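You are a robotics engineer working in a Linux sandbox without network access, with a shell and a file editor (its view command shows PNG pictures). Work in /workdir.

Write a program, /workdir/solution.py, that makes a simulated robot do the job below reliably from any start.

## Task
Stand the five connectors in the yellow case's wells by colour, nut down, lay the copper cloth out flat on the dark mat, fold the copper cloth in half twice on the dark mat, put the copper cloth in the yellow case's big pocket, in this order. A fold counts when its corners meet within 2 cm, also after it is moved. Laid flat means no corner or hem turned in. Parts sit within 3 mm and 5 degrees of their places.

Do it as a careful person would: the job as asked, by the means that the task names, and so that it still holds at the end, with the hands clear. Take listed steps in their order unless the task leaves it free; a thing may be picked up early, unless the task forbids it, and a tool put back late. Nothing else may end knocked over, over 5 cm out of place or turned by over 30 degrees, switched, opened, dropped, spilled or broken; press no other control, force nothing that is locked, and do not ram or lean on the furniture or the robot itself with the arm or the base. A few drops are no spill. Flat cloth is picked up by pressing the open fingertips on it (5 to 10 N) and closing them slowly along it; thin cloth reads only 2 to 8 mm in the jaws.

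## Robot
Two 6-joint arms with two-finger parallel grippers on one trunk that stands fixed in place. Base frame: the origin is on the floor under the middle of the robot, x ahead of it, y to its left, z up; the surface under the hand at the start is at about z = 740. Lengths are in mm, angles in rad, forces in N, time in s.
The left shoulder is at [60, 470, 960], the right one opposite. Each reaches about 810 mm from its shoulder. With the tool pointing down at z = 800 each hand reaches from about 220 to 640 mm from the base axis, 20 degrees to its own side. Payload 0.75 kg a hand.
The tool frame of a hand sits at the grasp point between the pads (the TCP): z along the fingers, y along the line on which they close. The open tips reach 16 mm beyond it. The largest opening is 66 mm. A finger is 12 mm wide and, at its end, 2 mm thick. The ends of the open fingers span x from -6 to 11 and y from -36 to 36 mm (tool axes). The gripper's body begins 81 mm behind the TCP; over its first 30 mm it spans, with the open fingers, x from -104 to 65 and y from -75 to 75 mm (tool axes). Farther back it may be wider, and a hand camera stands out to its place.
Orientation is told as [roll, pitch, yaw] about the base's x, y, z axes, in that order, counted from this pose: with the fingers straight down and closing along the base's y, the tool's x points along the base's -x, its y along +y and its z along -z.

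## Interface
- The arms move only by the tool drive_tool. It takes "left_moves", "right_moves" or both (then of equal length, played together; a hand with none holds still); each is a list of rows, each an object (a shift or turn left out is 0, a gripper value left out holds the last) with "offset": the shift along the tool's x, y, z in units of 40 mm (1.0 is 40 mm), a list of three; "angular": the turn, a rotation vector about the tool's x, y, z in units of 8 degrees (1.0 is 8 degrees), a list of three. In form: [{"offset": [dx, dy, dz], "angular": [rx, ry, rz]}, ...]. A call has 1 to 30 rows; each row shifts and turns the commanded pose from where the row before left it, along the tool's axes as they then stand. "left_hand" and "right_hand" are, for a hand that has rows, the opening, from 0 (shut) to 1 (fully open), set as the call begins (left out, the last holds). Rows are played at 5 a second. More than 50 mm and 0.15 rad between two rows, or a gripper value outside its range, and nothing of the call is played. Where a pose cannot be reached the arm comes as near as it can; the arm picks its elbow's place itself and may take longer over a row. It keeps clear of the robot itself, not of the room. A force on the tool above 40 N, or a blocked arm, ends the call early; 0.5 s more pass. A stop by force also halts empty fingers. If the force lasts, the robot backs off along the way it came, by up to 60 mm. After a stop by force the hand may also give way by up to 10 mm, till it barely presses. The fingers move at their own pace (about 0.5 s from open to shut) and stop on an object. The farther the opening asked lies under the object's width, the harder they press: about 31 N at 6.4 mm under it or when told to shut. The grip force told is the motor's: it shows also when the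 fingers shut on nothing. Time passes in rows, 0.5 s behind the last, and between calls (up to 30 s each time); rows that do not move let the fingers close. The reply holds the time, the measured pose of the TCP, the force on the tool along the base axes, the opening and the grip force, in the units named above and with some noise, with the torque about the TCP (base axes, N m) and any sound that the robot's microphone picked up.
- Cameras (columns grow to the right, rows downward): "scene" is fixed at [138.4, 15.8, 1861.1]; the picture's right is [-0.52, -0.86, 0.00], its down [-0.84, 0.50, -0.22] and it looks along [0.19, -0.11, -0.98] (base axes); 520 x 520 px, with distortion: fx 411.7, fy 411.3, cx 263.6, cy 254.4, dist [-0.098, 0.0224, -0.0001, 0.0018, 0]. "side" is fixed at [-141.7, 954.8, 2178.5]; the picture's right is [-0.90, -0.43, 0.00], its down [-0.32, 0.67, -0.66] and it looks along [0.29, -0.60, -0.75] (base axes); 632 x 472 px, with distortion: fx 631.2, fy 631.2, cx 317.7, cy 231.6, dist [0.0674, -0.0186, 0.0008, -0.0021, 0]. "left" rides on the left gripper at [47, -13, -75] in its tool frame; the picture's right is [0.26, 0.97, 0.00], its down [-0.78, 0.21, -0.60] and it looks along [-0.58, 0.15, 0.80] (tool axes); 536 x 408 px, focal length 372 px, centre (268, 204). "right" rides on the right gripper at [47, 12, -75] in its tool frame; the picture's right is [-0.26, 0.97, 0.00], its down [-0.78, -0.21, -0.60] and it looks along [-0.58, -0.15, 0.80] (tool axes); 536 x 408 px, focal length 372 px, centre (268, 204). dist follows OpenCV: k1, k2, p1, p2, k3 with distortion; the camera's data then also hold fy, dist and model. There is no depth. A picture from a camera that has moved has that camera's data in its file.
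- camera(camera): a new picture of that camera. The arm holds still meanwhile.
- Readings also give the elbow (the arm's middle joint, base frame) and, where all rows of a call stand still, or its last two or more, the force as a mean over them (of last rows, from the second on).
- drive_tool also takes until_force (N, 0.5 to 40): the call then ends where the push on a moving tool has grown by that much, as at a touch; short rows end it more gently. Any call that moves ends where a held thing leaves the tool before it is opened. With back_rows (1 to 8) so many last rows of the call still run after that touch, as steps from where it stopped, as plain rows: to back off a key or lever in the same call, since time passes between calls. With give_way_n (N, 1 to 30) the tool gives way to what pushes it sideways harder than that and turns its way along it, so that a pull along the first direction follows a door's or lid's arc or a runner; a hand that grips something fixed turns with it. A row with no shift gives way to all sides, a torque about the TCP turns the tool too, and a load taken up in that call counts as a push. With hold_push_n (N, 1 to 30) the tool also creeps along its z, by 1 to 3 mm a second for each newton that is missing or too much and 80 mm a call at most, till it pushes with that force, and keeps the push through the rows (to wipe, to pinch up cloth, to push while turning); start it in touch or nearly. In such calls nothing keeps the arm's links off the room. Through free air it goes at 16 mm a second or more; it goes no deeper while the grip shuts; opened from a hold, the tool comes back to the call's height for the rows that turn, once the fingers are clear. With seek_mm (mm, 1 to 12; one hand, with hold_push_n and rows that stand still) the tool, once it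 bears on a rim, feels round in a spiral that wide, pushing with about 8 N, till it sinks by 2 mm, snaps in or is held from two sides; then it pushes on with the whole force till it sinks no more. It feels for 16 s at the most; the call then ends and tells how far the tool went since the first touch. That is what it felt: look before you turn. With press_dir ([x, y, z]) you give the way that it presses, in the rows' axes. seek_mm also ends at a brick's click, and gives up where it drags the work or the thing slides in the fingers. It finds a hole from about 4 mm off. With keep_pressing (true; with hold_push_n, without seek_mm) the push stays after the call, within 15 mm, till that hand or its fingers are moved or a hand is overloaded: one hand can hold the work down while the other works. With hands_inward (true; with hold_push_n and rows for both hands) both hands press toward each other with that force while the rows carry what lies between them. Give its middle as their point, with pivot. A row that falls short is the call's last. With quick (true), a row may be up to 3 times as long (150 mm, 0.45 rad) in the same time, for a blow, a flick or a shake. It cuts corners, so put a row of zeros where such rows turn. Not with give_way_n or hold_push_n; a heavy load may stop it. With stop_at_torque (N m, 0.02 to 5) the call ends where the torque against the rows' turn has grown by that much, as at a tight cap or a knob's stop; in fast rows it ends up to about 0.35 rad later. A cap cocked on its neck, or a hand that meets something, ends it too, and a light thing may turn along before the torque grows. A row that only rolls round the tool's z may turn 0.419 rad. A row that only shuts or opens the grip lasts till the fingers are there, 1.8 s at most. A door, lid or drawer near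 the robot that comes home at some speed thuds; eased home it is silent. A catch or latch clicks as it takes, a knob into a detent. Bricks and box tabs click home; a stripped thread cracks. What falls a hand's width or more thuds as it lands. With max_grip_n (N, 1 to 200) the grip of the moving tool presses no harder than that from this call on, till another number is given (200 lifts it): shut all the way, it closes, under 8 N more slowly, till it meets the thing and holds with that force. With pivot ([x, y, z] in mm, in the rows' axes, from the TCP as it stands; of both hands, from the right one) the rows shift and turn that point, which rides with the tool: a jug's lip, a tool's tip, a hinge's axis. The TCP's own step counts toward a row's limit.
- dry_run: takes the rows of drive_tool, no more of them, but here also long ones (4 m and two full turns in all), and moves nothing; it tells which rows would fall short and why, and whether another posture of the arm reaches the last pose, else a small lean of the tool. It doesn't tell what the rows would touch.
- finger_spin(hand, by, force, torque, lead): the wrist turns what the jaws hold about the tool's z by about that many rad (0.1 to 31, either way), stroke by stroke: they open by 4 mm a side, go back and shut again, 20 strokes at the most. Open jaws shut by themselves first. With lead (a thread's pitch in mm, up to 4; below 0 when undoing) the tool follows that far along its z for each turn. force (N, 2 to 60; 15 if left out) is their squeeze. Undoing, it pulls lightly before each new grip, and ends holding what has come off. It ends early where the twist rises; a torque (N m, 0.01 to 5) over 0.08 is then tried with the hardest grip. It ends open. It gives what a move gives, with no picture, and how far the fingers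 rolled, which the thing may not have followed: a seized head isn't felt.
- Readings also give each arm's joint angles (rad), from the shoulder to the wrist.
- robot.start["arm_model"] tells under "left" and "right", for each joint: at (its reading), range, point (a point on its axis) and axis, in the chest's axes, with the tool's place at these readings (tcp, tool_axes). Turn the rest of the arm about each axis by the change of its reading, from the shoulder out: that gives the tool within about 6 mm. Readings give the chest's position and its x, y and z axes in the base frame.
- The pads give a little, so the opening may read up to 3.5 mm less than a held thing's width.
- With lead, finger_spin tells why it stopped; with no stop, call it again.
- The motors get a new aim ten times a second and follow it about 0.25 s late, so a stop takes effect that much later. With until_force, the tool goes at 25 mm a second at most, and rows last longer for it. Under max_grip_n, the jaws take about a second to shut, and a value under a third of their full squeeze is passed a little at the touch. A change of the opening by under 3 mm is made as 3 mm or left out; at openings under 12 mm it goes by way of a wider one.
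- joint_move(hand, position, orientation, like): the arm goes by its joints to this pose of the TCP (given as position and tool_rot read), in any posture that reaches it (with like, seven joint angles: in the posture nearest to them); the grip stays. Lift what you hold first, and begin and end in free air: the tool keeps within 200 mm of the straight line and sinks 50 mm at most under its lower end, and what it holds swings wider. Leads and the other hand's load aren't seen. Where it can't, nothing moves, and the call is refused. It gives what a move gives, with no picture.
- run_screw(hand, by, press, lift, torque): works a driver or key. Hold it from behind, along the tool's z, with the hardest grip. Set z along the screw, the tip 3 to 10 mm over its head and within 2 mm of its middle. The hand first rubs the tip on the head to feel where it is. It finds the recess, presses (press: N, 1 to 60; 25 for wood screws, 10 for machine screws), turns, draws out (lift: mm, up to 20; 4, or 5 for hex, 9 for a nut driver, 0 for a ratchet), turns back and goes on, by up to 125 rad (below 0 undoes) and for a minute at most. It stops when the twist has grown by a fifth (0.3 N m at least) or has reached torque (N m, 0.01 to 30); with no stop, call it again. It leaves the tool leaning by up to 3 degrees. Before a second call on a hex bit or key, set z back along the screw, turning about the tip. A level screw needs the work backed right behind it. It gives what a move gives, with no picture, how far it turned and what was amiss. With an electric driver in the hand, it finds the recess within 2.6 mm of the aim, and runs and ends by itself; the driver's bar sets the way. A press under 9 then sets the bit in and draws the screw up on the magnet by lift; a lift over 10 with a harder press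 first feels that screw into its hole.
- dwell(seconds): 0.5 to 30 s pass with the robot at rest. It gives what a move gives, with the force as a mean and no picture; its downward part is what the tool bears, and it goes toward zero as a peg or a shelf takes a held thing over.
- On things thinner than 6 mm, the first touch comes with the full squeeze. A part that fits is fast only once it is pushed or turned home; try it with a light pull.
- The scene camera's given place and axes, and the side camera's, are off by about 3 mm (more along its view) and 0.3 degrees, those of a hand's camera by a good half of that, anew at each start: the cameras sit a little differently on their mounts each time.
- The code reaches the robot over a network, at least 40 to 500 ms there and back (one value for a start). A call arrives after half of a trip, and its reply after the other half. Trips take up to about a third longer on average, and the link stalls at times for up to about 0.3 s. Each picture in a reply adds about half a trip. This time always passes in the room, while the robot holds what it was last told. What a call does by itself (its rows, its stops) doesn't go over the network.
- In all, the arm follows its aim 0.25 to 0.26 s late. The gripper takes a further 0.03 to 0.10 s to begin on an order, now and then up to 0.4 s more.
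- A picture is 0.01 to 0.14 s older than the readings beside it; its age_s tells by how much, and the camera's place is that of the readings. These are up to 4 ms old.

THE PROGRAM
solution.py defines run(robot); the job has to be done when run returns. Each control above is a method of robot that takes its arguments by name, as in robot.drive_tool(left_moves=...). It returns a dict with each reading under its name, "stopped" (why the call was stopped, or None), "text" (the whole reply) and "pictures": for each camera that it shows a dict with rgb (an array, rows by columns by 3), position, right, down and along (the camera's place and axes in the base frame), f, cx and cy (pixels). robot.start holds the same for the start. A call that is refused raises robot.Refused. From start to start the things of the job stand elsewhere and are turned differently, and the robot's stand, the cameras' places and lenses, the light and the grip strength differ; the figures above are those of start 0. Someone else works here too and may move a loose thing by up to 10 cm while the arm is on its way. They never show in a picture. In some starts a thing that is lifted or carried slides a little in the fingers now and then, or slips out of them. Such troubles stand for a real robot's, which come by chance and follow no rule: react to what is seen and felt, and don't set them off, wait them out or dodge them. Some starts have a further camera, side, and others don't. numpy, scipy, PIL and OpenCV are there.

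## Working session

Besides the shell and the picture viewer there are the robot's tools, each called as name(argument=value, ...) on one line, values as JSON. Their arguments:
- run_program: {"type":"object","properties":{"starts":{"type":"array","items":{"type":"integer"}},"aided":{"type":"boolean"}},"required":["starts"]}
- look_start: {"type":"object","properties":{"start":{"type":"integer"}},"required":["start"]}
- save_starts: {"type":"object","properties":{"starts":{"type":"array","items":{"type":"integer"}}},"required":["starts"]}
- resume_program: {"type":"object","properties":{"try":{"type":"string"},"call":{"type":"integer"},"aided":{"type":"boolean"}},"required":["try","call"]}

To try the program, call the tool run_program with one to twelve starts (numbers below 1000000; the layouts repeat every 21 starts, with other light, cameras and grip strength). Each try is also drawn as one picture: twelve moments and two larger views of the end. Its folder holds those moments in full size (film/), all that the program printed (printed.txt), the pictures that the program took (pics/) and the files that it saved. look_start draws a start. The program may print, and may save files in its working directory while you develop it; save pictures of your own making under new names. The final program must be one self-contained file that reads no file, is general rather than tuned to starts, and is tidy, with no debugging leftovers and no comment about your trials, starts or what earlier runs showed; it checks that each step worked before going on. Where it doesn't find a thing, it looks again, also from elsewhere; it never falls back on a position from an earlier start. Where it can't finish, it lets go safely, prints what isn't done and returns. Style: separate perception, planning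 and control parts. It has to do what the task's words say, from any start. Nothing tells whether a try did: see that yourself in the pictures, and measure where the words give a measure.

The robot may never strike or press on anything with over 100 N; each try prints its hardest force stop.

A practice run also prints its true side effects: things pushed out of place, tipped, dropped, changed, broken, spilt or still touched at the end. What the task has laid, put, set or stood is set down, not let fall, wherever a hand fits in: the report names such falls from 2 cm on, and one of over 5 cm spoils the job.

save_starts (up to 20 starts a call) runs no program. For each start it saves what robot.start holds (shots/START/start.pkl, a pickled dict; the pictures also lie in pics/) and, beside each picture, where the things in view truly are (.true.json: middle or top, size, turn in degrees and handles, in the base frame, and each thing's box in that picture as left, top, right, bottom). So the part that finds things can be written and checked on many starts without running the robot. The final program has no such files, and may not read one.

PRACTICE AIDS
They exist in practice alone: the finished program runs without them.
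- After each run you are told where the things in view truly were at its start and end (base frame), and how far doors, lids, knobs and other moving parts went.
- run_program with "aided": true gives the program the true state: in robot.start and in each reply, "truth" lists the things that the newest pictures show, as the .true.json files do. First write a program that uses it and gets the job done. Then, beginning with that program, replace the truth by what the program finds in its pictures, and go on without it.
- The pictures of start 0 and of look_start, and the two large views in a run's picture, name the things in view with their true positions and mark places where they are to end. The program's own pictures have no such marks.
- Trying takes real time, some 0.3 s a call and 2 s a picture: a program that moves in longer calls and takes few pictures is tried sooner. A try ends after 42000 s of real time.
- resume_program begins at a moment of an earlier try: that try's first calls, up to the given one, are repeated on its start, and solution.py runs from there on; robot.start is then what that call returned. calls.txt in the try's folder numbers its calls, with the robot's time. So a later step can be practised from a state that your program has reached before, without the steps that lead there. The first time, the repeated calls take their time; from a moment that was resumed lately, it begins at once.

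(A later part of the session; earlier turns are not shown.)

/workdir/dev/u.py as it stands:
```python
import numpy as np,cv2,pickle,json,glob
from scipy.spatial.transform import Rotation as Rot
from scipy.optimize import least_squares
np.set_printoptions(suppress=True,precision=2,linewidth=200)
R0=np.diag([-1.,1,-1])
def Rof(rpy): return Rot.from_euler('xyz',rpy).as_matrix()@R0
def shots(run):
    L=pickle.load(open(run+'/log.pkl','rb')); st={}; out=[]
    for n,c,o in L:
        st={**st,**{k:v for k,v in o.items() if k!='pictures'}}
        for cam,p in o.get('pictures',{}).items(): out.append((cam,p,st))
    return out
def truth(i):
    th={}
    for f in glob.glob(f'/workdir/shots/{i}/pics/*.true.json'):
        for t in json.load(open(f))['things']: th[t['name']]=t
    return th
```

```bash
cd /workdir/runs; for s in 24 29 30 32 33 35; do echo "=== $s"; awk '/SHAPE/{exit} {print}' 055_start$s/log.txt | cut -c1-260; done
```

```text
=== 24
mat [482.39 -76.45   0.  ] case [ 488.49 -421.04    0.  ]
   [43] loose {'blue': ('[299,-444,740]', 'up', 0.91), 'green': ('[307,-315,740]', 'up', 0.97), 'orange': ('[294,-508,740]', 'up', 0.84), 'red': ('[422,-632,740]', 'up', 0.89), 'white': ('[385,-584,740]', 'up', 0.98)} seated []
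[43] SEAT t=90 white
   [53] picked [384,-583,789] [-19,0,0] gap 30.6 held [-1.3,-0.0,48.7]
   [56] carried, low 792
   [58] aim held [-1.3,-0.1,48.4] [0,0] case [488.6,-421.9] depth -20
   [64] aim held [-1.2,-0.2,48.2] [0,0] case [488.4,-422.0] depth -22
   [67] mouth [1.4,0.1,3.3] yaw -19
   [72] pressed depth 22.7
   truth ([372.0, -470.0, 779.0], [750.0, 808.0]) well [375,-466]
[76] SEAT t=137 blue
   [86] picked [296,-443,786] [7,-1,0] gap 18.6 held [-3.2,-0.2,46.1]
   [88] carried, low 789
   [90] aim held [-3.2,0.7,46.7] [1,0] case [488.3,-422.0] depth -16
   [93] mouth [-0.1,1.2,3.3] yaw -84
   [98] pressed depth 23.0
   truth ([373.0, -422.0, 778.0], [750.0, 806.0]) well [375,-420]
[102] SEAT t=174 orange
   [112] picked [294,-510,789] [-9,0,0] gap 18.6 held [-0.6,0.1,48.9]
  [113] stopped: stopped in row 5 (right hand): the held thing left the tool; the commanded pose is now the measured one
  [113] text: ['stopped in row 5 (right hand): the held thing left the tool; the commanded pose is now the measured one']
   [113] SETBACK the hand was stopped on its way
   [121] loose {'green': ('[307,-315,740]', 'up', 0.98), 'orange': ('[286,-507,740]', 'up', 0.84), 'red': ('[422,-632,740]', 'up', 0.88)} seated ['blue', 'white']
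[121] SEAT t=207 red
   [131] picked [420,-630,786] [-24,0,0] gap 18.6 held [-2.0,-0.0,46.4]
   [134] carried, low 790
   [136] aim held [-2.0,-0.3,47.2] [0,0] case [488.4,-421.5] depth -18
   [142] aim held [-1.9,-0.1,46.4] [0,0] case [488.5,-421.5] depth -23
   [148] aim held [-1.9,-0.2,46.4] [0,0] case [488.5,-421.5] depth -22
   [152] mouth [-6.0,-2.2,21.2] yaw -24
  [156] stopped: stopped in row 3 (right hand): it sank and bears again, or is held from two sides; the commanded pose is now the measured one
  [156] text: ['the right tool went since the first touch: [-6.4, 0.2, -22.3]', 'stopped in row 3 (right hand): it sank and bears again, or is held from two sides; the commanded pose is now the measured one']
   [158] pressed depth 24.5
   truth ([372.0, -338.0, 778.0], [750.0, 806.0]) well [375,-337]
[162] SEAT t=276 green
   [172] picked [306,-315,787] [27,0,0] gap 15.4 held [-0.3,-0.1,46.9]
   [174] carried, low 820
   [178] aim held [-0.3,-0.1,46.9] [0,0] case [487.9,-418.0] depth -19
   [181] mouth [0.4,-0.1,2.0] yaw 89
   [185] pressed depth 21.4
   truth ([372.0, -511.0, 790.0], [750.0, 830.0]) well [375,-506]
[189] SEAT t=313 orange
   [199] picked [286,-509,788] [-9,0,0] gap 18.6 held [0.6,0.0,47.6]
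   [201] carried, low 788
   [203] aim held [0.7,1.1,48.6] [0,0] case [488.1,-419.3] depth -16
   [209] aim held [0.8,0.7,49.1] [0,0] case [487.9,-419.1] depth -21
   [212] mouth [0.3,1.3,3.7] yaw -85
  [215] text: ['the right tool went since the first touch: [1.6, -2.5, -0.1]']
   [217] pressed depth 24.5
   truth ([372.0, -381.0, 778.0], [750.0, 806.0]) well [374,-376]
=== 29
mat [433.83 -30.17   0.  ] case [ 439.24 -375.12    0.  ]
   [43] loose {'blue': ('[255,-271,740]', 'up', 0.94), 'green': ('[257,-315,740]', 'up', 0.98), 'orange': ('[232,-383,740]', 'up', 0.78), 'white': ('[252,-507,740]', 'up', 0.93), 'red': ('[321,-553,740]', 'up', 0.85)} seated []
[43] SEAT t=88 white
   [48] SETBACK the white connector is not where it was
   [56] loose {'blue': ('[255,-271,740]', 'up', 0.92), 'green': ('[257,-315,740]', 'up', 0.98), 'orange': ('[232,-383,740]', 'up', 0.78), 'white': ('[702,-209,753]', 36, 0.65), 'red': ('[321,-553,740]', 'up', 0.86)} seated []
[56] SEAT t=120 blue
   [66] picked [255,-269,787] [86,0,-2] gap 18.7 held [-1.3,-0.2,46.5]
   [68] carried, low 788
   [70] aim held [-0.0,-2.0,46.8] [2,0] case [439.6,-375.4] depth -15
   [73] mouth [-1.2,0.3,3.8] yaw 85
   [78] pressed depth 23.4
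   truth ([322.0, -371.0, 778.0], [750.0, 807.0]) well [327,-373]
[82] SEAT t=159 orange
   [92] picked [233,-382,788] [2,-6,0] gap 18.7 held [-4.7,-0.0,47.3]
   [94] carried, low 787
   [95] aim held [-2.9,-1.9,48.3] [5,0] case [440.0,-374.8] depth -14
   [98] mouth [0.6,1.1,5.6] yaw 80
   [102] pressed depth 23.5
   truth ([321.0, -331.0, 778.0], [750.0, 806.0]) well [327,-331]
[106] SEAT t=194 red
   [116] picked [320,-553,787] [-18,0,0] gap 18.6 held [-1.0,-0.0,47.0]
   [118] carried, low 821
   [122] aim held [-0.9,-1.6,49.4] [0,0] case [439.4,-375.0] depth -15
   [125] mouth [-0.7,0.4,3.7] yaw 84
   [130] pressed depth 23.9
   truth ([321.0, -290.0, 778.0], [750.0, 806.0]) well [326,-290]
[134] SEAT t=234 green
   [144] picked [258,-316,787] [33,0,0] gap 15.5 held [-0.3,0.0,47.4]
   [146] carried, low 790
   [148] aim held [-0.2,-1.6,46.2] [0,0] case [438.9,-375.0] depth -18
   [154] aim held [-0.2,-1.1,46.8] [0,0] case [438.9,-375.0] depth -20
   [161] aim held [-0.1,-1.1,46.5] [0,0] case [438.9,-375.0] depth -23
   [164] mouth [-0.9,0.9,3.4] yaw 34
   [169] pressed depth 22.4
   truth ([322.0, -462.0, 790.0], [750.0, 830.0]) well [326,-462]
[173] STAND_UP t=282 white
   [175] SETBACK the white connector is not where it was
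   [212] loose {'white': ('[245,-598,757]', -95, 0.62)} seated ['blue', 'green', 'orange', 'red']
[212] STAND_UP t=354 white
   [214] SETBACK the white connector is not where it was
   [251] loose {} seated ['blue', 'green', 'orange', 'red']
=== 30
mat [428.09 -28.81   0.  ] case [ 433.63 -373.91    0.  ]
   [43] loose {'blue': ('[241,-274,740]', 'up', 0.88), 'green': ('[231,-323,740]', 'up', 0.98), 'orange': ('[229,-367,740]', 'up', 0.68), 'red': ('[289,-596,740]', 'up', 0.9), 'white': ('[337,-548,740]', 'up', 0.95)} seated []
[43] SEAT t=86 white
   [53] picked [336,-548,791] [-16,0,0] gap 30.7 held [0.0,-0.0,50.6]
   [55] carried, low 789
   [57] aim held [-0.1,0.3,50.6] [0,0] case [433.2,-373.2] depth -16
   [60] mouth [0.4,1.0,3.4] yaw -14
   [64] pressed depth 22.2
   truth ([322.0, -418.0, 779.0], [750.0, 808.0]) well [320,-418]
[68] SEAT t=122 blue
   [78] picked [240,-274,787] [47,-7,-7] gap 18.6 held [-8.5,0.0,46.1]
   [80] carried, low 789
   [82] aim held [-8.5,0.0,46.1] [10,0] case [434.4,-373.9] depth -18
   [89] aim held [-8.5,0.0,46.1] [10,0] case [434.4,-374.6] depth -24
   [92] mouth [0.2,1.1,3.2] yaw 80
   [97] pressed depth 23.8
   [101] SETBACK the blue connector is not to be seen in its well
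   [109] loose {'green': ('[231,-322,740]', 'up', 1.0), 'orange': ('[229,-367,740]', 'up', 0.71), 'red': ('[289,-596,740]', 'up', 0.89)} seated ['blue', 'white']
[109] SEAT t=181 orange
   [114] SETBACK the orange connector is not where it was
   [120] loose {'green': ('[231,-323,740]', 'up', 1.0), 'orange': ('[229,-367,740]', 'up', 0.71), 'red': ('[290,-596,740]', 'up', 0.65)} seated ['blue', 'white']
[120] SEAT t=205 red
   [130] picked [288,-596,787] [-29,0,0] gap 18.6 held [0.4,-0.1,47.2]
   [132] carried, low 822
   [136] aim held [0.4,-0.1,47.5] [0,0] case [432.9,-376.6] depth -17
   [139] mouth [-0.1,0.2,3.1] yaw -30
   [144] pressed depth 22.6
   truth ([320.0, -295.0, 778.0], [750.0, 806.0]) well [319,-293]
[148] SEAT t=246 green
   [158] picked [231,-325,788] [51,-12,-15] gap 14.9 held [-16.6,0.0,44.7]
   [160] carried, low 823
   [164] aim held [-15.7,1.3,40.1] [20,0] case [431.6,-375.4] depth -22
   [167] mouth [-0.4,0.4,3.4] yaw -84
   [171] pressed depth 19.4
   [175] SETBACK the green connector is not to be seen in its well
   [183] loose {'orange': ('[229,-367,740]', 'up', 0.74)} seated ['blue', 'green', 'red', 'white']
[183] SEAT t=299 orange
   [193] picked [228,-367,788] [2,-8,0] gap 18.6 held [-6.7,0.0,47.3]
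   [195] carried, low 789
   [197] aim held [-6.7,0.0,47.3] [8,0] case [432.8,-376.8] depth -17
   [203] aim held [-5.4,-1.8,48.1] [7,0] case [432.8,-376.6] depth -22
   [206] mouth [0.4,0.4,3.1] yaw 90
   [211] pressed depth 24.0
   truth ([319.0, -336.0, 778.0], [750.0, 806.0]) well [319,-334]
=== 32
mat [428.48 -32.45  -0.  ] case [ 432.79 -377.47   -0.  ]
   [43] loose {'blue': ('[240,-278,740]', 'up', 0.88), 'green': ('[249,-338,740]', 'up', 0.98), 'orange': ('[241,-437,740]', 'up', 0.86), 'white': ('[249,-503,740]', 'up', 0.95), 'red': ('[333,-537,740]', 'up', 0.87)} seated []
[43] SEAT t=99 white
   [53] picked [248,-502,789] [-10,0,0] gap 30.6 held [-1.8,0.0,48.7]
   [55] carried, low 789
   [57] aim held [-1.7,0.9,49.4] [0,0] case [432.7,-377.2] depth -16
   [60] mouth [0.9,1.0,3.4] yaw -10
   [65] pressed depth 23.3
   truth ([322.0, -418.0, 779.0], [750.0, 808.0]) well [320,-421]
[69] SEAT t=141 blue
   [79] picked [240,-279,787] [2,-2,0] gap 18.7 held [-2.0,0.1,47.3]
   [81] carried, low 789
   [83] aim held [-3.3,1.0,46.9] [2,-1] case [433.1,-377.4] depth -17
   [86] mouth [0.7,0.2,4.4] yaw 84
   [90] pressed depth 22.9
   truth ([321.0, -371.0, 778.0], [750.0, 806.0]) well [320,-374]
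[94] SEAT t=179 orange
   [104] picked [241,-436,787] [1,-1,0] gap 18.7 held [-0.9,-0.0,47.2]
   [106] carried, low 821
   [110] aim held [-0.9,-0.0,47.2] [1,0] case [433.5,-377.1] depth -18
   [113] mouth [-1.5,-0.1,2.8] yaw 85
   [118] pressed depth 23.1
   truth ([322.0, -329.0, 778.0], [750.0, 806.0]) well [320,-333]
[122] SEAT t=223 red
   [132] picked [335,-538,788] [-14,0,0] gap 18.7 held [0.7,-0.0,48.0]
   [134] carried, low 821
   [138] aim held [-1.0,0.6,49.0] [-1,0] case [433.4,-376.4] depth -18
   [141] mouth [0.8,0.5,3.9] yaw 85
   [145] pressed depth 23.1
   truth ([322.0, -288.0, 778.0], [750.0, 806.0]) well [321,-291]
[149] SEAT t=266 green
   [159] picked [250,-338,788] [30,0,0] gap 15.4 held [-0.1,0.0,48.2]
   [161] carried, low 822
   [165] aim held [-0.1,0.9,46.9] [0,0] case [432.8,-376.5] depth -20
   [168] mouth [0.9,-0.6,3.5] yaw 90
   [173] pressed depth 22.0
   [177] SETBACK the green connector is not to be seen in its well
   [185] loose {} seated ['blue', 'green', 'orange', 'red', 'white']
=== 33
mat [482.4 -31.1   0. ] case [ 487.8  -376.21    0.  ]
   [43] loose {'blue': ('[283,-306,740]', 'up', 0.95), 'green': ('[294,-407,740]', 'up', 1.0), 'orange': ('[307,-463,740]', 'up', 0.86), 'white': ('[304,-535,740]', 'up', 0.95), 'red': ('[473,-590,740]', 'up', 0.95)} seated []
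[43] SEAT t=97 white
   [53] picked [305,-536,790] [-15,0,0] gap 30.8 held [1.3,0.1,50.0]
   [55] carried, low 786
   [56] aim held [1.3,-0.2,49.9] [0,0] case [487.7,-376.7] depth -14
   [62] aim held [1.3,0.1,49.8] [0,0] case [487.5,-376.8] depth -23
   [65] mouth [1.0,0.4,3.9] yaw -15
   [70] pressed depth 22.9
   truth ([372.0, -421.0, 779.0], [750.0, 808.0]) well [374,-421]
[74] SEAT t=146 blue
   [84] picked [282,-306,787] [37,0,0] gap 18.8 held [-0.5,-0.0,46.8]
   [86] carried, low 789
   [88] aim held [-0.4,-1.6,48.0] [0,0] case [487.9,-376.9] depth -16
   [91] mouth [1.4,-0.0,1.9] yaw 85
   [96] pressed depth 23.8
   truth ([372.0, -375.0, 778.0], [750.0, 806.0]) well [375,-374]
[100] SEAT t=183 orange
   [110] picked [308,-465,788] [6,0,0] gap 18.8 held [1.5,0.1,48.4]
  [112] stopped: stopped in row 4 (right hand): the held thing left the tool; the commanded pose is now the measured one
  [112] text: ['stopped in row 4 (right hand): the held thing left the tool; the commanded pose is now the measured one']
   [112] SETBACK the hand was stopped on its way
   [120] loose {'green': ('[294,-407,740]', 'up', 1.0), 'orange': ('[283,-457,747]', -33, 0.69), 'red': ('[473,-590,740]', 'up', 0.89)} seated ['blue', 'white']
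[120] SEAT t=223 red
   [130] picked [472,-591,787] [-16,0,0] gap 18.8 held [0.2,0.1,47.4]
   [133] carried, low 790
   [135] aim held [0.3,-0.6,47.5] [0,0] case [487.3,-378.0] depth -17
   [141] aim held [0.3,-0.2,46.9] [0,0] case [487.3,-378.1] depth -21
   [144] mouth [0.6,0.2,3.4] yaw -15
   [148] pressed depth 23.3
   truth ([371.0, -293.0, 778.0], [750.0, 806.0]) well [374,-294]
[152] SEAT t=272 green
   [162] picked [294,-406,788] [15,0,0] gap 15.4 held [0.1,-0.1,47.6]
   [164] carried, low 822
   [168] aim held [0.1,-0.1,47.6] [0,0] case [487.7,-378.1] depth -18
   [171] mouth [-0.7,-0.4,2.4] yaw 90
   [175] pressed depth 19.9
   truth ([372.0, -467.0, 790.0], [750.0, 830.0]) well [375,-466]
[179] STAND_UP t=313 orange
   [189] picked [254,-437,759] [-34,0,0] gap 18.8 held [-36.0,0.1,10.6]
[189] SET_DOWN t=331 orange False
   [191] carried, low 846
[198] STAND_UP t=350 orange
   [200] SETBACK the orange connector is not where it was
   [216] loose {'orange': ('[484,-125,750]', -17, 0.72)} seated ['blue', 'green', 'red', 'white']
[216] STAND_UP t=389 orange
   [218] SETBACK the orange connector is not where it was
   [234] loose {'orange': ('[484,-125,750]', -18, 0.71)} seated ['blue', 'green', 'red', 'white']
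[234] STAND_UP t=430 orange
   [236] SETBACK the orange connector is not where it was
   [252] loose {'orange': ('[484,-125,750]', -17, 0.67)} seated ['blue', 'green', 'red', 'white']
[252] STAND_UP t=472 orange
   [254] SETBACK the orange connector is not where it was
   [278] loose {'orange': ('[484,-126,750]', -19, 0.69)} seated ['blue', 'green', 'red', 'white']
[278] STAND_UP t=532 orange
   [280] SETBACK the orange connector is not where it was
   [304] loose {'orange': ('[484,-125,750]', -18, 0.72)} seated ['blue', 'green', 'red', 'white']
=== 35
mat [432.51 -82.45   0.  ] case [ 437.45 -427.53    0.  ]
   [43] loose {'blue': ('[246,-329,740]', 'up', 0.92), 'green': ('[248,-513,740]', 'up', 1.0), 'orange': ('[250,-595,740]', 'up', 0.72), 'red': ('[246,-380,740]', 'up', 0.88), 'white': ('[354,-584,740]', 'up', 0.98)} seated []
[43] SEAT t=85 white
   [53] picked [354,-581,789] [-51,0,0] gap 30.7 held [-1.2,-0.2,49.0]
   [55] carried, low 790
   [57] aim held [-1.3,0.4,49.9] [0,0] case [436.9,-426.9] depth -16
   [60] mouth [-0.2,0.4,4.1] yaw -49
  [63] text: ['the right tool went since the first touch: [0.6, -4.9, -0.7]']
   [65] pressed depth 23.7
   [69] SETBACK the white connector is not to be seen in its well
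   [106] loose {'blue': ('[246,-328,740]', 'up', 0.91), 'green': ('[248,-513,740]', 'up', 1.0), 'orange': ('[250,-595,740]', 'up', 0.82), 'red': ('[247,-380,740]', 'up', 0.91), 'white': ('[362,-504,789]', -38, 0.57)} seated []
[106] SEAT t=236 blue
   [116] picked [246,-328,788] [52,-4,-5] gap 18.8 held [-5.0,0.1,47.6]
   [118] carried, low 788
   [120] aim held [-5.0,-1.4,47.2] [6,0] case [438.6,-430.5] depth -17
   [123] mouth [0.1,-0.7,2.8] yaw 69
   [128] pressed depth 23.0
   truth ([322.0, -426.0, 778.0], [750.0, 806.0]) well [325,-428]
[132] SEAT t=274 orange
   [142] picked [250,-595,787] [-33,0,0] gap 18.8 held [-0.1,0.0,47.0]
   [144] carried, low 820
   [148] aim held [2.8,0.7,48.4] [-2,0] case [438.2,-430.7] depth -17
   [151] mouth [-0.5,0.4,3.1] yaw -85
   [156] pressed depth 23.4
   truth ([323.0, -385.0, 778.0], [750.0, 806.0]) well [325,-387]
[160] SEAT t=311 red
   [170] picked [246,-382,788] [16,0,0] gap 18.8 held [-0.7,0.1,48.3]
   [172] carried, low 791
   [174] aim held [-0.7,-1.7,49.0] [0,0] case [438.9,-431.0] depth -17
   [177] mouth [0.4,0.5,2.3] yaw 84
  [180] stopped: stopped in row 3 (right hand): it sank and bears again, or is held from two sides; the commanded pose is now the measured one
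  [180] text: ['the right tool went since the first touch: [-0.8, -0.5, -19.8]', 'stopped in row 3 (right hand): it sank and bears again, or is held from two sides; the commanded pose is now the measured one']
   [182] pressed depth 24.6
   truth ([322.0, -345.0, 778.0], [750.0, 806.0]) well [325,-347]
[186] SEAT t=349 green
   [196] picked [248,-512,788] [-13,0,0] gap 15.5 held [-0.1,-0.1,48.1]
   [198] carried, low 820
   [202] aim held [-0.1,-0.1,48.1] [0,0] case [437.1,-430.9] depth -20
   [205] mouth [-0.4,0.2,2.7] yaw 49
   [210] pressed depth 23.2
   truth ([322.0, -517.0, 790.0], [750.0, 830.0]) well [325,-519]
[214] STAND_UP t=389 white
   [216] SETBACK the white connector is not where it was
   [222] loose {} seated ['blue', 'green', 'orange', 'red', 'white']
```

```bash
cd /workdir/runs; for s in 24 25 26 28; do echo "=== $s"; awk '/HALVE/{p=1} /OPEN_OUT/{p=0} p{print}' 055_start$s/log.txt | cut -c1-220; done
```

```text
=== 24
[458] HALVE t=819 
   [461] hems l[0,0] r[0,2] [[621,83,743],[599,-223,743],[305,-207,763],[295,107,743]]
   [469] touch 42 l miss[0,0,0] at[458,96] yaw -92 lean 0 r miss[2,1,1] at[451,-206] yaw 88 lean 0
   [473] gaps [2.1, 2.3] at ['[457,95]', '[450,-205]'] [[603,94,743],[590,-225,743],[309,-214,756],[310,108,743]]
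   [476] low ['[343,112,21]', '[343,-195,24]'] [[485,113,745],[478,-206,745],[478,-207,743],[482,117,744]]
[483] SHAPE 0.522/0.51 true [[468,113,745],[465,-206,745],[465,-207,743],[465,117,744]]
      frame [[317,-209],[479,-210],[472,125],[309,118]] [163,335,163,327] ['Tip([470,-201],-45,f13)']
      MEET 5 
[483] QUARTER t=865 
   [485] hems r[-1,0] [[468,113,745],[465,-206,745],[465,-207,743],[465,117,744]]
   [491] touch 42 r miss[1,3,1] at[461,-39] yaw 1 lean 7
   slid [-12,-3,0] in 4
   [498] hems r[-3,0] [[467,108,745],[460,-203,745],[465,-207,743],[465,117,744]]
   [501] hems l[-7,0] r[0,0] [[467,108,745],[460,-203,745],[465,-207,743],[465,117,744]]
   [507] touch 42 l miss[1,-2,2] at[321,-47] yaw 1 lean 40 r miss[1,4,0] at[471,-39] yaw 1 lean 7
   [511] gaps [1.7, 0.0] at ['[324,-49]', '[474,-37]'] [[462,100,745],[461,-187,746],[463,-205,743],[457,117,744]]
   [519] touch 52 r miss[2,2,0] at[472,-41] yaw 1 lean 7
   [522] gaps [2.1] at ['[475,-35]'] [[471,88,744],[471,-173,746],[474,-186,743],[461,107,744]]
   [525] low ['[384,-93,27]', '[532,-100,8]'] [[543,27,744],[476,51,746],[517,38,743],[534,42,744]]
[532] SHAPE 0.274/0.27 true [[535,6,744],[475,31,747],[511,17,743],[528,22,744]]
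      frame [[364,-134],[527,-135],[541,33],[354,31]] [163,169,187,166] ['Tip([366,11],120,f24)', 'Tip([529,24],37,f14)']
      MEET 65 
=== 25
[470] HALVE t=839 
   [473] hems l[0,0] r[0,1] [[605,-162,743],[292,-153,751],[280,150,764],[588,155,743]]
   [479] touch 42 l miss[1,0,-1] at[438,146] yaw -89 lean 0 r miss[2,3,0] at[446,-154] yaw 91 lean 0
   [483] gaps [0.0, 2.2] at ['[439,142]', '[443,-154]'] [[588,-168,743],[306,-157,751],[277,154,750],[589,151,743]]
   [492] touch 52 l miss[-1,0,0] at[436,147] yaw -89 lean 0
   [495] gaps [2.2] at ['[438,145]'] [[588,-167,743],[306,-157,751],[291,158,747],[576,152,743]]
   [498] low ['[342,134,22]', '[343,-171,25]'] [[481,-183,743],[465,-165,743],[476,147,743],[479,135,744]]
[505] SHAPE 0.533/0.5 true [[466,-183,743],[451,-166,743],[462,146,743],[465,134,744]]
      frame [[306,-186],[473,-187],[475,147],[310,141]] [167,334,166,327] ['Tip([463,138],35,f15)', 'Tip([466,-181],-42,f9)']
      MEET 23 
[505] QUARTER t=905 
   [507] hems r[1,0] [[466,-183,743],[451,-166,743],[462,146,743],[465,134,744]]
   [513] touch 42 r miss[1,1,2] at[463,-19] yaw 1 lean 7
   slid [-11,-3,0] in 4
   [520] hems r[-6,0] [[467,-181,743],[451,-166,743],[461,146,743],[465,129,744]]
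  [521] text: ["left hand out of reach, approached as far as the arm can: row 18 (row 18: the arm would meet the robot's body; short by 13.0 mm and 0.0 rad)"]
   [523] hems l[13,0] r[0,0] [[467,-181,743],[451,-166,743],[461,146,743],[465,129,744]]
  [524] text: ["left hand out of reach, approached as far as the arm can: row 1 (row 1: the arm would meet the robot's body; short by 3.0 mm and 0.0 rad)"]
   [524] SETBACK the way is blocked
[527] SHAPE 0.525/0.5 true [[467,-181,743],[451,-166,743],[461,146,743],[465,129,744]]
      frame [[304,-186],[470,-187],[470,146],[309,142]] [166,332,161,328] ['Tip([461,141],25,f10)']
      MEET 22 
[527] QUARTER t=939 
   [529] hems r[0,0] [[467,-181,743],[451,-166,743],[461,146,743],[465,129,744]]
   [535] touch 42 r miss[0,2,1] at[456,-19] yaw 0 lean 7
   slid [-11,-3,0] in 4
   [542] hems r[0,0] [[466,-178,743],[451,-166,743],[461,146,744],[464,124,744]]
  [543] text: ["left hand out of reach, approached as far as the arm can: row 18 (row 18: the arm would meet the robot's body; short by 18.0 mm and 0.0 rad)"]
   [545] hems l[3,0] r[0,0] [[466,-178,743],[451,-166,743],[461,146,744],[464,124,744]]
  [546] text: ["left hand out of reach, approached as far as the arm can: row 1 (row 1: the arm would meet the robot's body; short by 4.0 mm and 0.0 rad)"]
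   [546] SETBACK the way is blocked
[549] SHAPE 0.524/0.51 true [[466,-178,743],[451,-166,743],[461,146,744],[464,124,744]]
      frame [[304,-186],[469,-185],[468,146],[304,141]] [165,331,163,327] ['Tip([459,142],24,f9)']
      MEET 22 
[549] QUARTER t=975 
   [551] hems r[1,0] [[466,-178,743],[451,-166,743],[461,146,744],[464,124,744]]
   [559] touch 42 r miss[1,3,1] at[457,-17] yaw 1 lean 7
   slid [-10,-4,0] in 3
   [565] hems r[0,0] [[465,-176,743],[451,-166,743],[461,146,744],[463,122,745]]
  [566] text: ["left hand out of reach, approached as far as the arm can: row 18 (row 18: the arm would meet the robot's body; short by 12.0 mm and 0.0 rad)"]
   [568] hems l[0,0] r[0,0] [[465,-176,743],[451,-166,743],[461,146,744],[463,122,745]]
  [569] text: ["left hand out of reach, approached as far as the arm can: row 1 (row 1: the arm would meet the robot's body; short by 3.0 mm and 0.0 rad)"]
   [569] SETBACK the way is blocked
[572] SHAPE 0.525/0.51 true [[465,-176,743],[451,-166,743],[461,146,744],[463,122,745]]
      frame [[304,-186],[470,-184],[466,146],[303,140]] [166,331,163,327] ['Tip([463,-178],-38,f10)', 'Tip([459,142],31,f9)']
      MEET 24 
=== 26
[252] HALVE t=405 
   [255] hems l[0,0] r[0,1] [[290,-163,753],[607,-159,743],[612,162,749],[297,151,743]]
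   [263] touch 42 l miss[-1,-2,1] at[453,147] yaw -91 lean 0 r miss[2,2,-1] at[449,-150] yaw 89 lean 0
   [267] gaps [9.0, 9.0] at ['[455,148]', '[446,-149]'] [[310,-169,743],[597,-159,743],[604,163,751],[321,154,743]]
   [270] low ['[343,132,22]', '[341,-170,23]'] [[490,-184,743],[485,-176,745],[486,145,752],[485,141,751]]
[277] SHAPE 0.521/0.5 true [[478,-183,743],[472,-175,746],[469,145,752],[468,142,751]]
      frame [[316,-185],[479,-185],[478,146],[310,140]] [164,331,168,326] ['Tip([328,-179],-154,f13)', 'Tip([318,133],138,f10)', 'Tip([471,141],38,f9)']
      MEET 10 
[277] QUARTER t=448 
   [279] hems r[0,0] [[478,-183,743],[472,-175,746],[469,145,752],[468,142,751]]
   [286] touch 42 r miss[3,1,1] at[467,-18] yaw 1 lean 7
   slid [-14,-1,0] in 4
   [293] hems r[-2,0] [[478,-183,743],[472,-172,746],[469,144,753],[468,141,751]]
  [294] text: ["left hand out of reach, approached as far as the arm can: row 19 (row 19: the arm would meet the robot's body; short by 17.0 mm and 0.0 rad)"]
   [296] hems l[-2,0] r[0,0] [[478,-183,743],[472,-172,746],[469,144,753],[468,141,751]]
  [297] text: ["left hand out of reach, approached as far as the arm can: row 1 (row 1: the arm would meet the robot's body; short by 4.0 mm and 0.0 rad)"]
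   [297] SETBACK the way is blocked
[300] SHAPE 0.517/0.5 true [[478,-183,743],[472,-172,746],[469,144,753],[468,141,751]]
      frame [[316,-184],[478,-186],[475,145],[310,141]] [162,331,166,325] ['Tip([328,-179],-156,f13)', 'Tip([318,134],141,f11)']
      MEET 13 
[300] QUARTER t=481 
   [302] hems r[0,0] [[478,-183,743],[472,-172,746],[469,144,753],[468,141,751]]
   [309] touch 42 r miss[2,3,1] at[464,-17] yaw 0 lean 7
   slid [-13,-1,0] in 4
   [316] hems r[0,0] [[478,-183,743],[472,-169,746],[471,139,751],[469,142,751]]
  [317] text: ["left hand out of reach, approached as far as the arm can: row 18 (row 18: the arm would meet the robot's body; short by 18.0 mm and 0.0 rad)"]
   [319] hems l[-2,0] r[0,0] [[478,-183,743],[472,-169,746],[471,139,751],[469,142,751]]
  [320] text: ["left hand out of reach, approached as far as the arm can: row 1 (row 1: the arm would meet the robot's body; short by 5.0 mm and 0.0 rad)"]
   [320] SETBACK the way is blocked
[323] SHAPE 0.515/0.49 true [[478,-183,743],[472,-169,746],[471,139,751],[469,142,751]]
      frame [[316,-184],[478,-185],[475,144],[309,142]] [162,329,166,326] ['Tip([328,-178],-154,f13)', 'Tip([318,133],134,f12)']
      MEET 16 
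[323] QUARTER t=515 
   [325] hems r[0,0] [[478,-183,743],[472,-169,746],[471,139,751],[469,142,751]]
   [331] touch 42 r miss[0,3,0] at[462,-18] yaw 0 lean 7
   slid [-12,-1,0] in 4
   [338] hems r[0,0] [[478,-183,743],[472,-165,745],[471,135,751],[468,141,751]]
  [339] text: ["left hand out of reach, approached as far as the arm can: row 19 (row 19: the arm would meet the robot's body; short by 17.0 mm and 0.0 rad)"]
   [341] hems l[-1,0] r[0,0] [[478,-183,743],[472,-165,745],[471,135,751],[468,141,751]]
   [347] touch 42 l miss[2,-2,3] at[326,-23] yaw 0 lean 40 r miss[1,1,-1] at[476,-20] yaw 0 lean 9
   [351] gaps [2.0, 2.0] at ['[329,-28]', '[479,-21]'] [[483,-169,743],[475,-155,745],[465,124,752],[471,124,751]]
   [354] low ['[338,-97,27]', '[481,-102,15]'] [[479,43,743],[462,36,743],[472,49,755],[477,42,753]]
[361] SHAPE 0.259/0.26 true [[480,31,743],[463,25,743],[471,34,754],[476,29,753]]
      frame [[322,-137],[484,-130],[480,38],[315,25]] [162,168,165,162] ['Tip([329,-126],-118,f13)', 'Tip([475,31],54,f8)']
      MEET 18 
[361] STOW t=577 
   [369] touch 48 r miss[2,2,1] at[405,-120] yaw 2 lean 6
   [372] gaps [10.5] at ['[406,-103]'] [[480,30,743],[464,24,743],[474,24,756],[476,28,753]]
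   took {r:Tip([403,-134],-87,f0)}
   [375] low ['[461,-426,28]'] [[535,-282,747],[525,-290,745],[539,-297,757],[530,-284,757]]
[382] SHAPE 0.229/0.26 true [[536,-298,747],[526,-306,745],[539,-314,757],[531,-301,757]]
      frame [[385,-468],[527,-466],[539,-305],[375,-317]] [143,162,164,151] ['Tip([529,-312],34,f12)', 'Tip([524,-457],-71,f9)']
      MEET 19 beyond -18
=== 28
[318] HALVE t=546 
   [321] hems l[0,-2] r[0,1] [[605,-229,743],[616,88,758],[299,106,756],[284,-208,757]]
   [328] touch 42 l miss[-1,0,0] at[462,88] yaw -93 lean 0 r miss[2,2,0] at[450,-213] yaw 87 lean 0
   [332] gaps [2.4, 2.4] at ['[464,86]', '[448,-212]'] [[590,-230,743],[601,89,759],[314,111,743],[300,-209,756]]
   [335] low ['[340,102,19]', '[341,-199,23]'] [[478,-209,744],[476,108,760],[479,115,743],[475,-208,743]]
[342] SHAPE 0.528/0.53 true [[466,-209,744],[463,107,761],[466,115,743],[464,-209,743]]
      frame [[309,-213],[473,-217],[477,114],[312,114]] [165,330,166,327] ['Tip([469,108],34,f10)']
      MEET 20 
[342] QUARTER t=591 
   [344] hems r[0,0] [[466,-209,744],[463,107,761],[466,115,743],[464,-209,743]]
   [350] touch 42 r miss[0,2,1] at[462,-50] yaw -1 lean 7
   slid [-12,-1,0] in 4
   [357] hems r[-1,0] [[466,-206,744],[463,105,760],[466,115,743],[464,-209,743]]
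  [358] text: ["left hand out of reach, approached as far as the arm can: row 19 (row 19: the arm would meet the robot's body; short by 13.0 mm and 0.0 rad)"]
   [360] hems l[-1,0] r[0,0] [[466,-206,744],[463,105,760],[466,115,743],[464,-209,743]]
   [366] touch 42 l miss[2,-1,2] at[323,-51] yaw -1 lean 40 r miss[1,2,1] at[474,-49] yaw -1 lean 7
   [370] gaps [1.6, 1.6] at ['[330,-53]', '[477,-50]'] [[471,-190,745],[459,87,760],[457,112,743],[458,-209,743]]
   [373] low ['[384,-96,29]', '[525,-100,12]'] [[509,49,743],[518,38,760],[401,53,743],[356,5,743]]
[380] SHAPE 0.329/0.32 true [[509,32,743],[515,22,760],[400,56,743],[355,4,743]]
      frame [[375,-127],[524,-140],[524,17],[228,124]] [150,157,315,291] ['Tip([320,39],136,f124)', 'Tip([320,39],137,f118)', 'Tip([320,39],135,f117)', 'Tip([320,39],139,f111)', 'Tip([320,39],134,f110)', 'Tip([320,39],14
      MEET 162 
[533] HALVE t=966 
   [536] hems l[0,0] r[0,1] [[609,-215,748],[285,-215,743],[288,100,757],[607,102,743]]
   [544] touch 42 l miss[-1,0,-1] at[449,96] yaw -90 lean 0 r miss[0,-1,0] at[451,-209] yaw 90 lean 0
   [548] gaps [2.0, 2.0] at ['[454,94]', '[452,-209]'] [[593,-219,748],[300,-215,743],[303,109,752],[595,104,743]]
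   [551] low ['[342,104,22]', '[343,-205,24]'] [[477,-211,752],[475,-212,750],[480,112,743],[482,108,746]]
[558] SHAPE 0.528/0.52 true [[462,-211,752],[461,-212,750],[466,112,743],[467,108,746]]
      frame [[307,-215],[472,-217],[477,110],[312,115]] [165,327,165,330] ['Tip([470,105],39,f8)']
      MEET 5 
```

```bash
cd /workdir/dev; cat lib.py t35.py t36.py; ls /workdir/runs/055_start26 /workdir/runs/055_start26/film; ls /workdir/runs/055_start26/pics | tail -5
```

```text
import glob,json,pickle,time,sys,os
exec(''.join(open(f).read() for f in sorted(glob.glob('/workdir/src/*.py'))))
from u import truth
np.set_printoptions(suppress=True,precision=2,linewidth=200)
def views(run,only=None):
    run='/workdir/runs/'+run; V=pickle.load(open(run+'/log.pkl','rb'))['views']
    fs=[f for f in sorted(glob.glob(run+'/pics/*.png'),key=lambda f:int(os.path.basename(f).split('_')[0])) if not os.path.basename(f).startswith('000')][-len(V):]
    out=[]
    for f,d in zip(fs,V):
        assert d['camera'] in f,(f,d['camera'])
        if only and not only(d): continue
        p=json.load(open(f[:-4]+'.json')); p['rgb']=cv2.imread(f)[:,:,::-1]; v=View(p,d['tone']); v.frame=d['frame']; v.tool=d['tool']; v.joints=d['joints']; v.gap=d['gap']; v.info=d; v.file=f; v.call=d['call']; v.camera=d['camera']; out.append(v)
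    return out
def state(run,call):
    return pickle.loads(pickle.load(open('/workdir/runs/'+run+'/log.pkl','rb'))['check'][call])
def sheet(ims,cols,name='a'):
    ims=[i if i.ndim==3 else np.dstack([i]*3) for i in ims]; ims=[np.clip(i,0,255).astype(np.uint8) for i in ims]
    H=max(i.shape[0] for i in ims)+2;W=max(i.shape[1] for i in ims)+2
    ims=[np.pad(i,((0,H-i.shape[0]),(0,W-i.shape[1]),(0,0))) for i in ims]
    while len(ims)%cols: ims.append(np.zeros((H,W,3),np.uint8))
    cv2.imwrite(f'/workdir/pics/{name}.png',np.vstack([np.hstack(ims[i:i+cols]) for i in range(0,len(ims),cols)])[:,:,::-1])
def txt(im,s,xy=(3,13)):
    im=np.ascontiguousarray(np.clip(im,0,255).astype(np.uint8)); cv2.putText(im,str(s),xy,0,.45,(255,255,0),1); return im
def ortho(v,plan,z=742):
    return v.sample(v.rgb,v.project(at_height(plan.xy,z)))
def up(im): return np.ascontiguousarray(np.swapaxes(im,0,1)[::-1,::-1])
PAL=np.array([(70,80,100),(150,110,60),(230,200,0),(255,0,0),(255,130,0),(0,60,255),(0,200,0),(255,160,170),(255,255,255),(0,0,0),(90,0,90)],np.uint8)
def crop(im,px,r,s=1):
    o=cv2.getRectSubPix(np.clip(im,0,255).astype(np.uint8),(2*r,2*r),tuple(float(a) for a in px)); return cv2.resize(o,None,fx=s,fy=s,interpolation=cv2.INTER_NEAREST)
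def overlay(v,o,r=75,s=3,centre=None):
    px=v.project(o.points); c=np.rint(px.mean(0) if centre is None else centre); im=crop(v.rgb*1.4,c-.5,r,s); ok=o.agreeing(v)
    for p,k in zip(px,ok): cv2.circle(im,tuple(np.rint((p-c+r+.5)*s-.5).astype(int)),1,(0,255,255) if k else (255,0,255),-1)
    return im
from lib import *
# t35.py prefix n [starts]: scene pictures of the spreading, with true corners
import re
ims=[]; n=int(sys.argv[2])
for run in sorted(glob.glob('/workdir/runs/%s_*'%sys.argv[1]),key=lambda r:int(r.split('start')[1])):
    s=run.split('start')[1]
    if sys.argv[3:] and s not in sys.argv[3:]: continue
    log=open(run+'/log.txt').read(); m=re.search(r'\[(\d+)\] (FOLD_ONCE|HALVE)',log); hi=int(m.group(1)) if m else 9999
    steps=[(int(a),b) for a,b in re.findall(r'\[(\d+)\] (DRAW_OUT|LAY_TRIANGLE|LAY_BY_EDGE|BRUSH|[A-Z_]{4,}) ',log) if b!='SHAPE']
    vs=views(os.path.basename(run),lambda d:d['camera']=='scene' and 40<d['call']<=hi)[1:n+1]; row=[]
    for v in vs:
        pl=Plan((230,-270),(680,300),2.3); im=np.clip(ortho(v,pl)*1.5,0,255).astype(np.uint8)
        t=[t for t in v.info['truth'] if 'cloth' in t['name']]
        for j,k in enumerate(t[0]['own_corners'] if t else []):
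            cv2.circle(im,tuple(np.rint(pl.to_cells(k)).astype(int)),2,[(0,255,0),(0,255,255),(255,0,255),(255,255,255)][j],1)
        row.append(txt(up(im),'%s %d %s'%(s,v.call,([b for a,b in steps if a<v.call]or[''])[-1][:8])))
    ims+=row+[np.zeros((9,9,3))]*(n-len(row))
sheet(ims,2*n if n<=4 else n)
from lib import *
vs=views(sys.argv[1],lambda d:d['call'] in map(int,sys.argv[2:]))
sheet([txt(cv2.resize(np.clip(v.rgb*1.4,0,255).astype(np.uint8),None,fx=.8,fy=.8,interpolation=cv2.INTER_AREA)[:330],'%s%d'%(v.camera[0],v.call)) for v in vs],3)
/workdir/runs/055_start26:
calls.txt
film
film.png
log.pkl
log.txt
pics
printed.txt
solution.py

/workdir/runs/055_start26/film:
00_0s.png
01_23s.png
02_65s.png
03_111s.png
04_158s.png
05_228s.png
06_298s.png
07_374s.png
08_482s.png
09_544s.png
10_578s.png
11_617s.png
413_right.png
416_scene.json
416_scene.png
423_scene.json
423_scene.png
```

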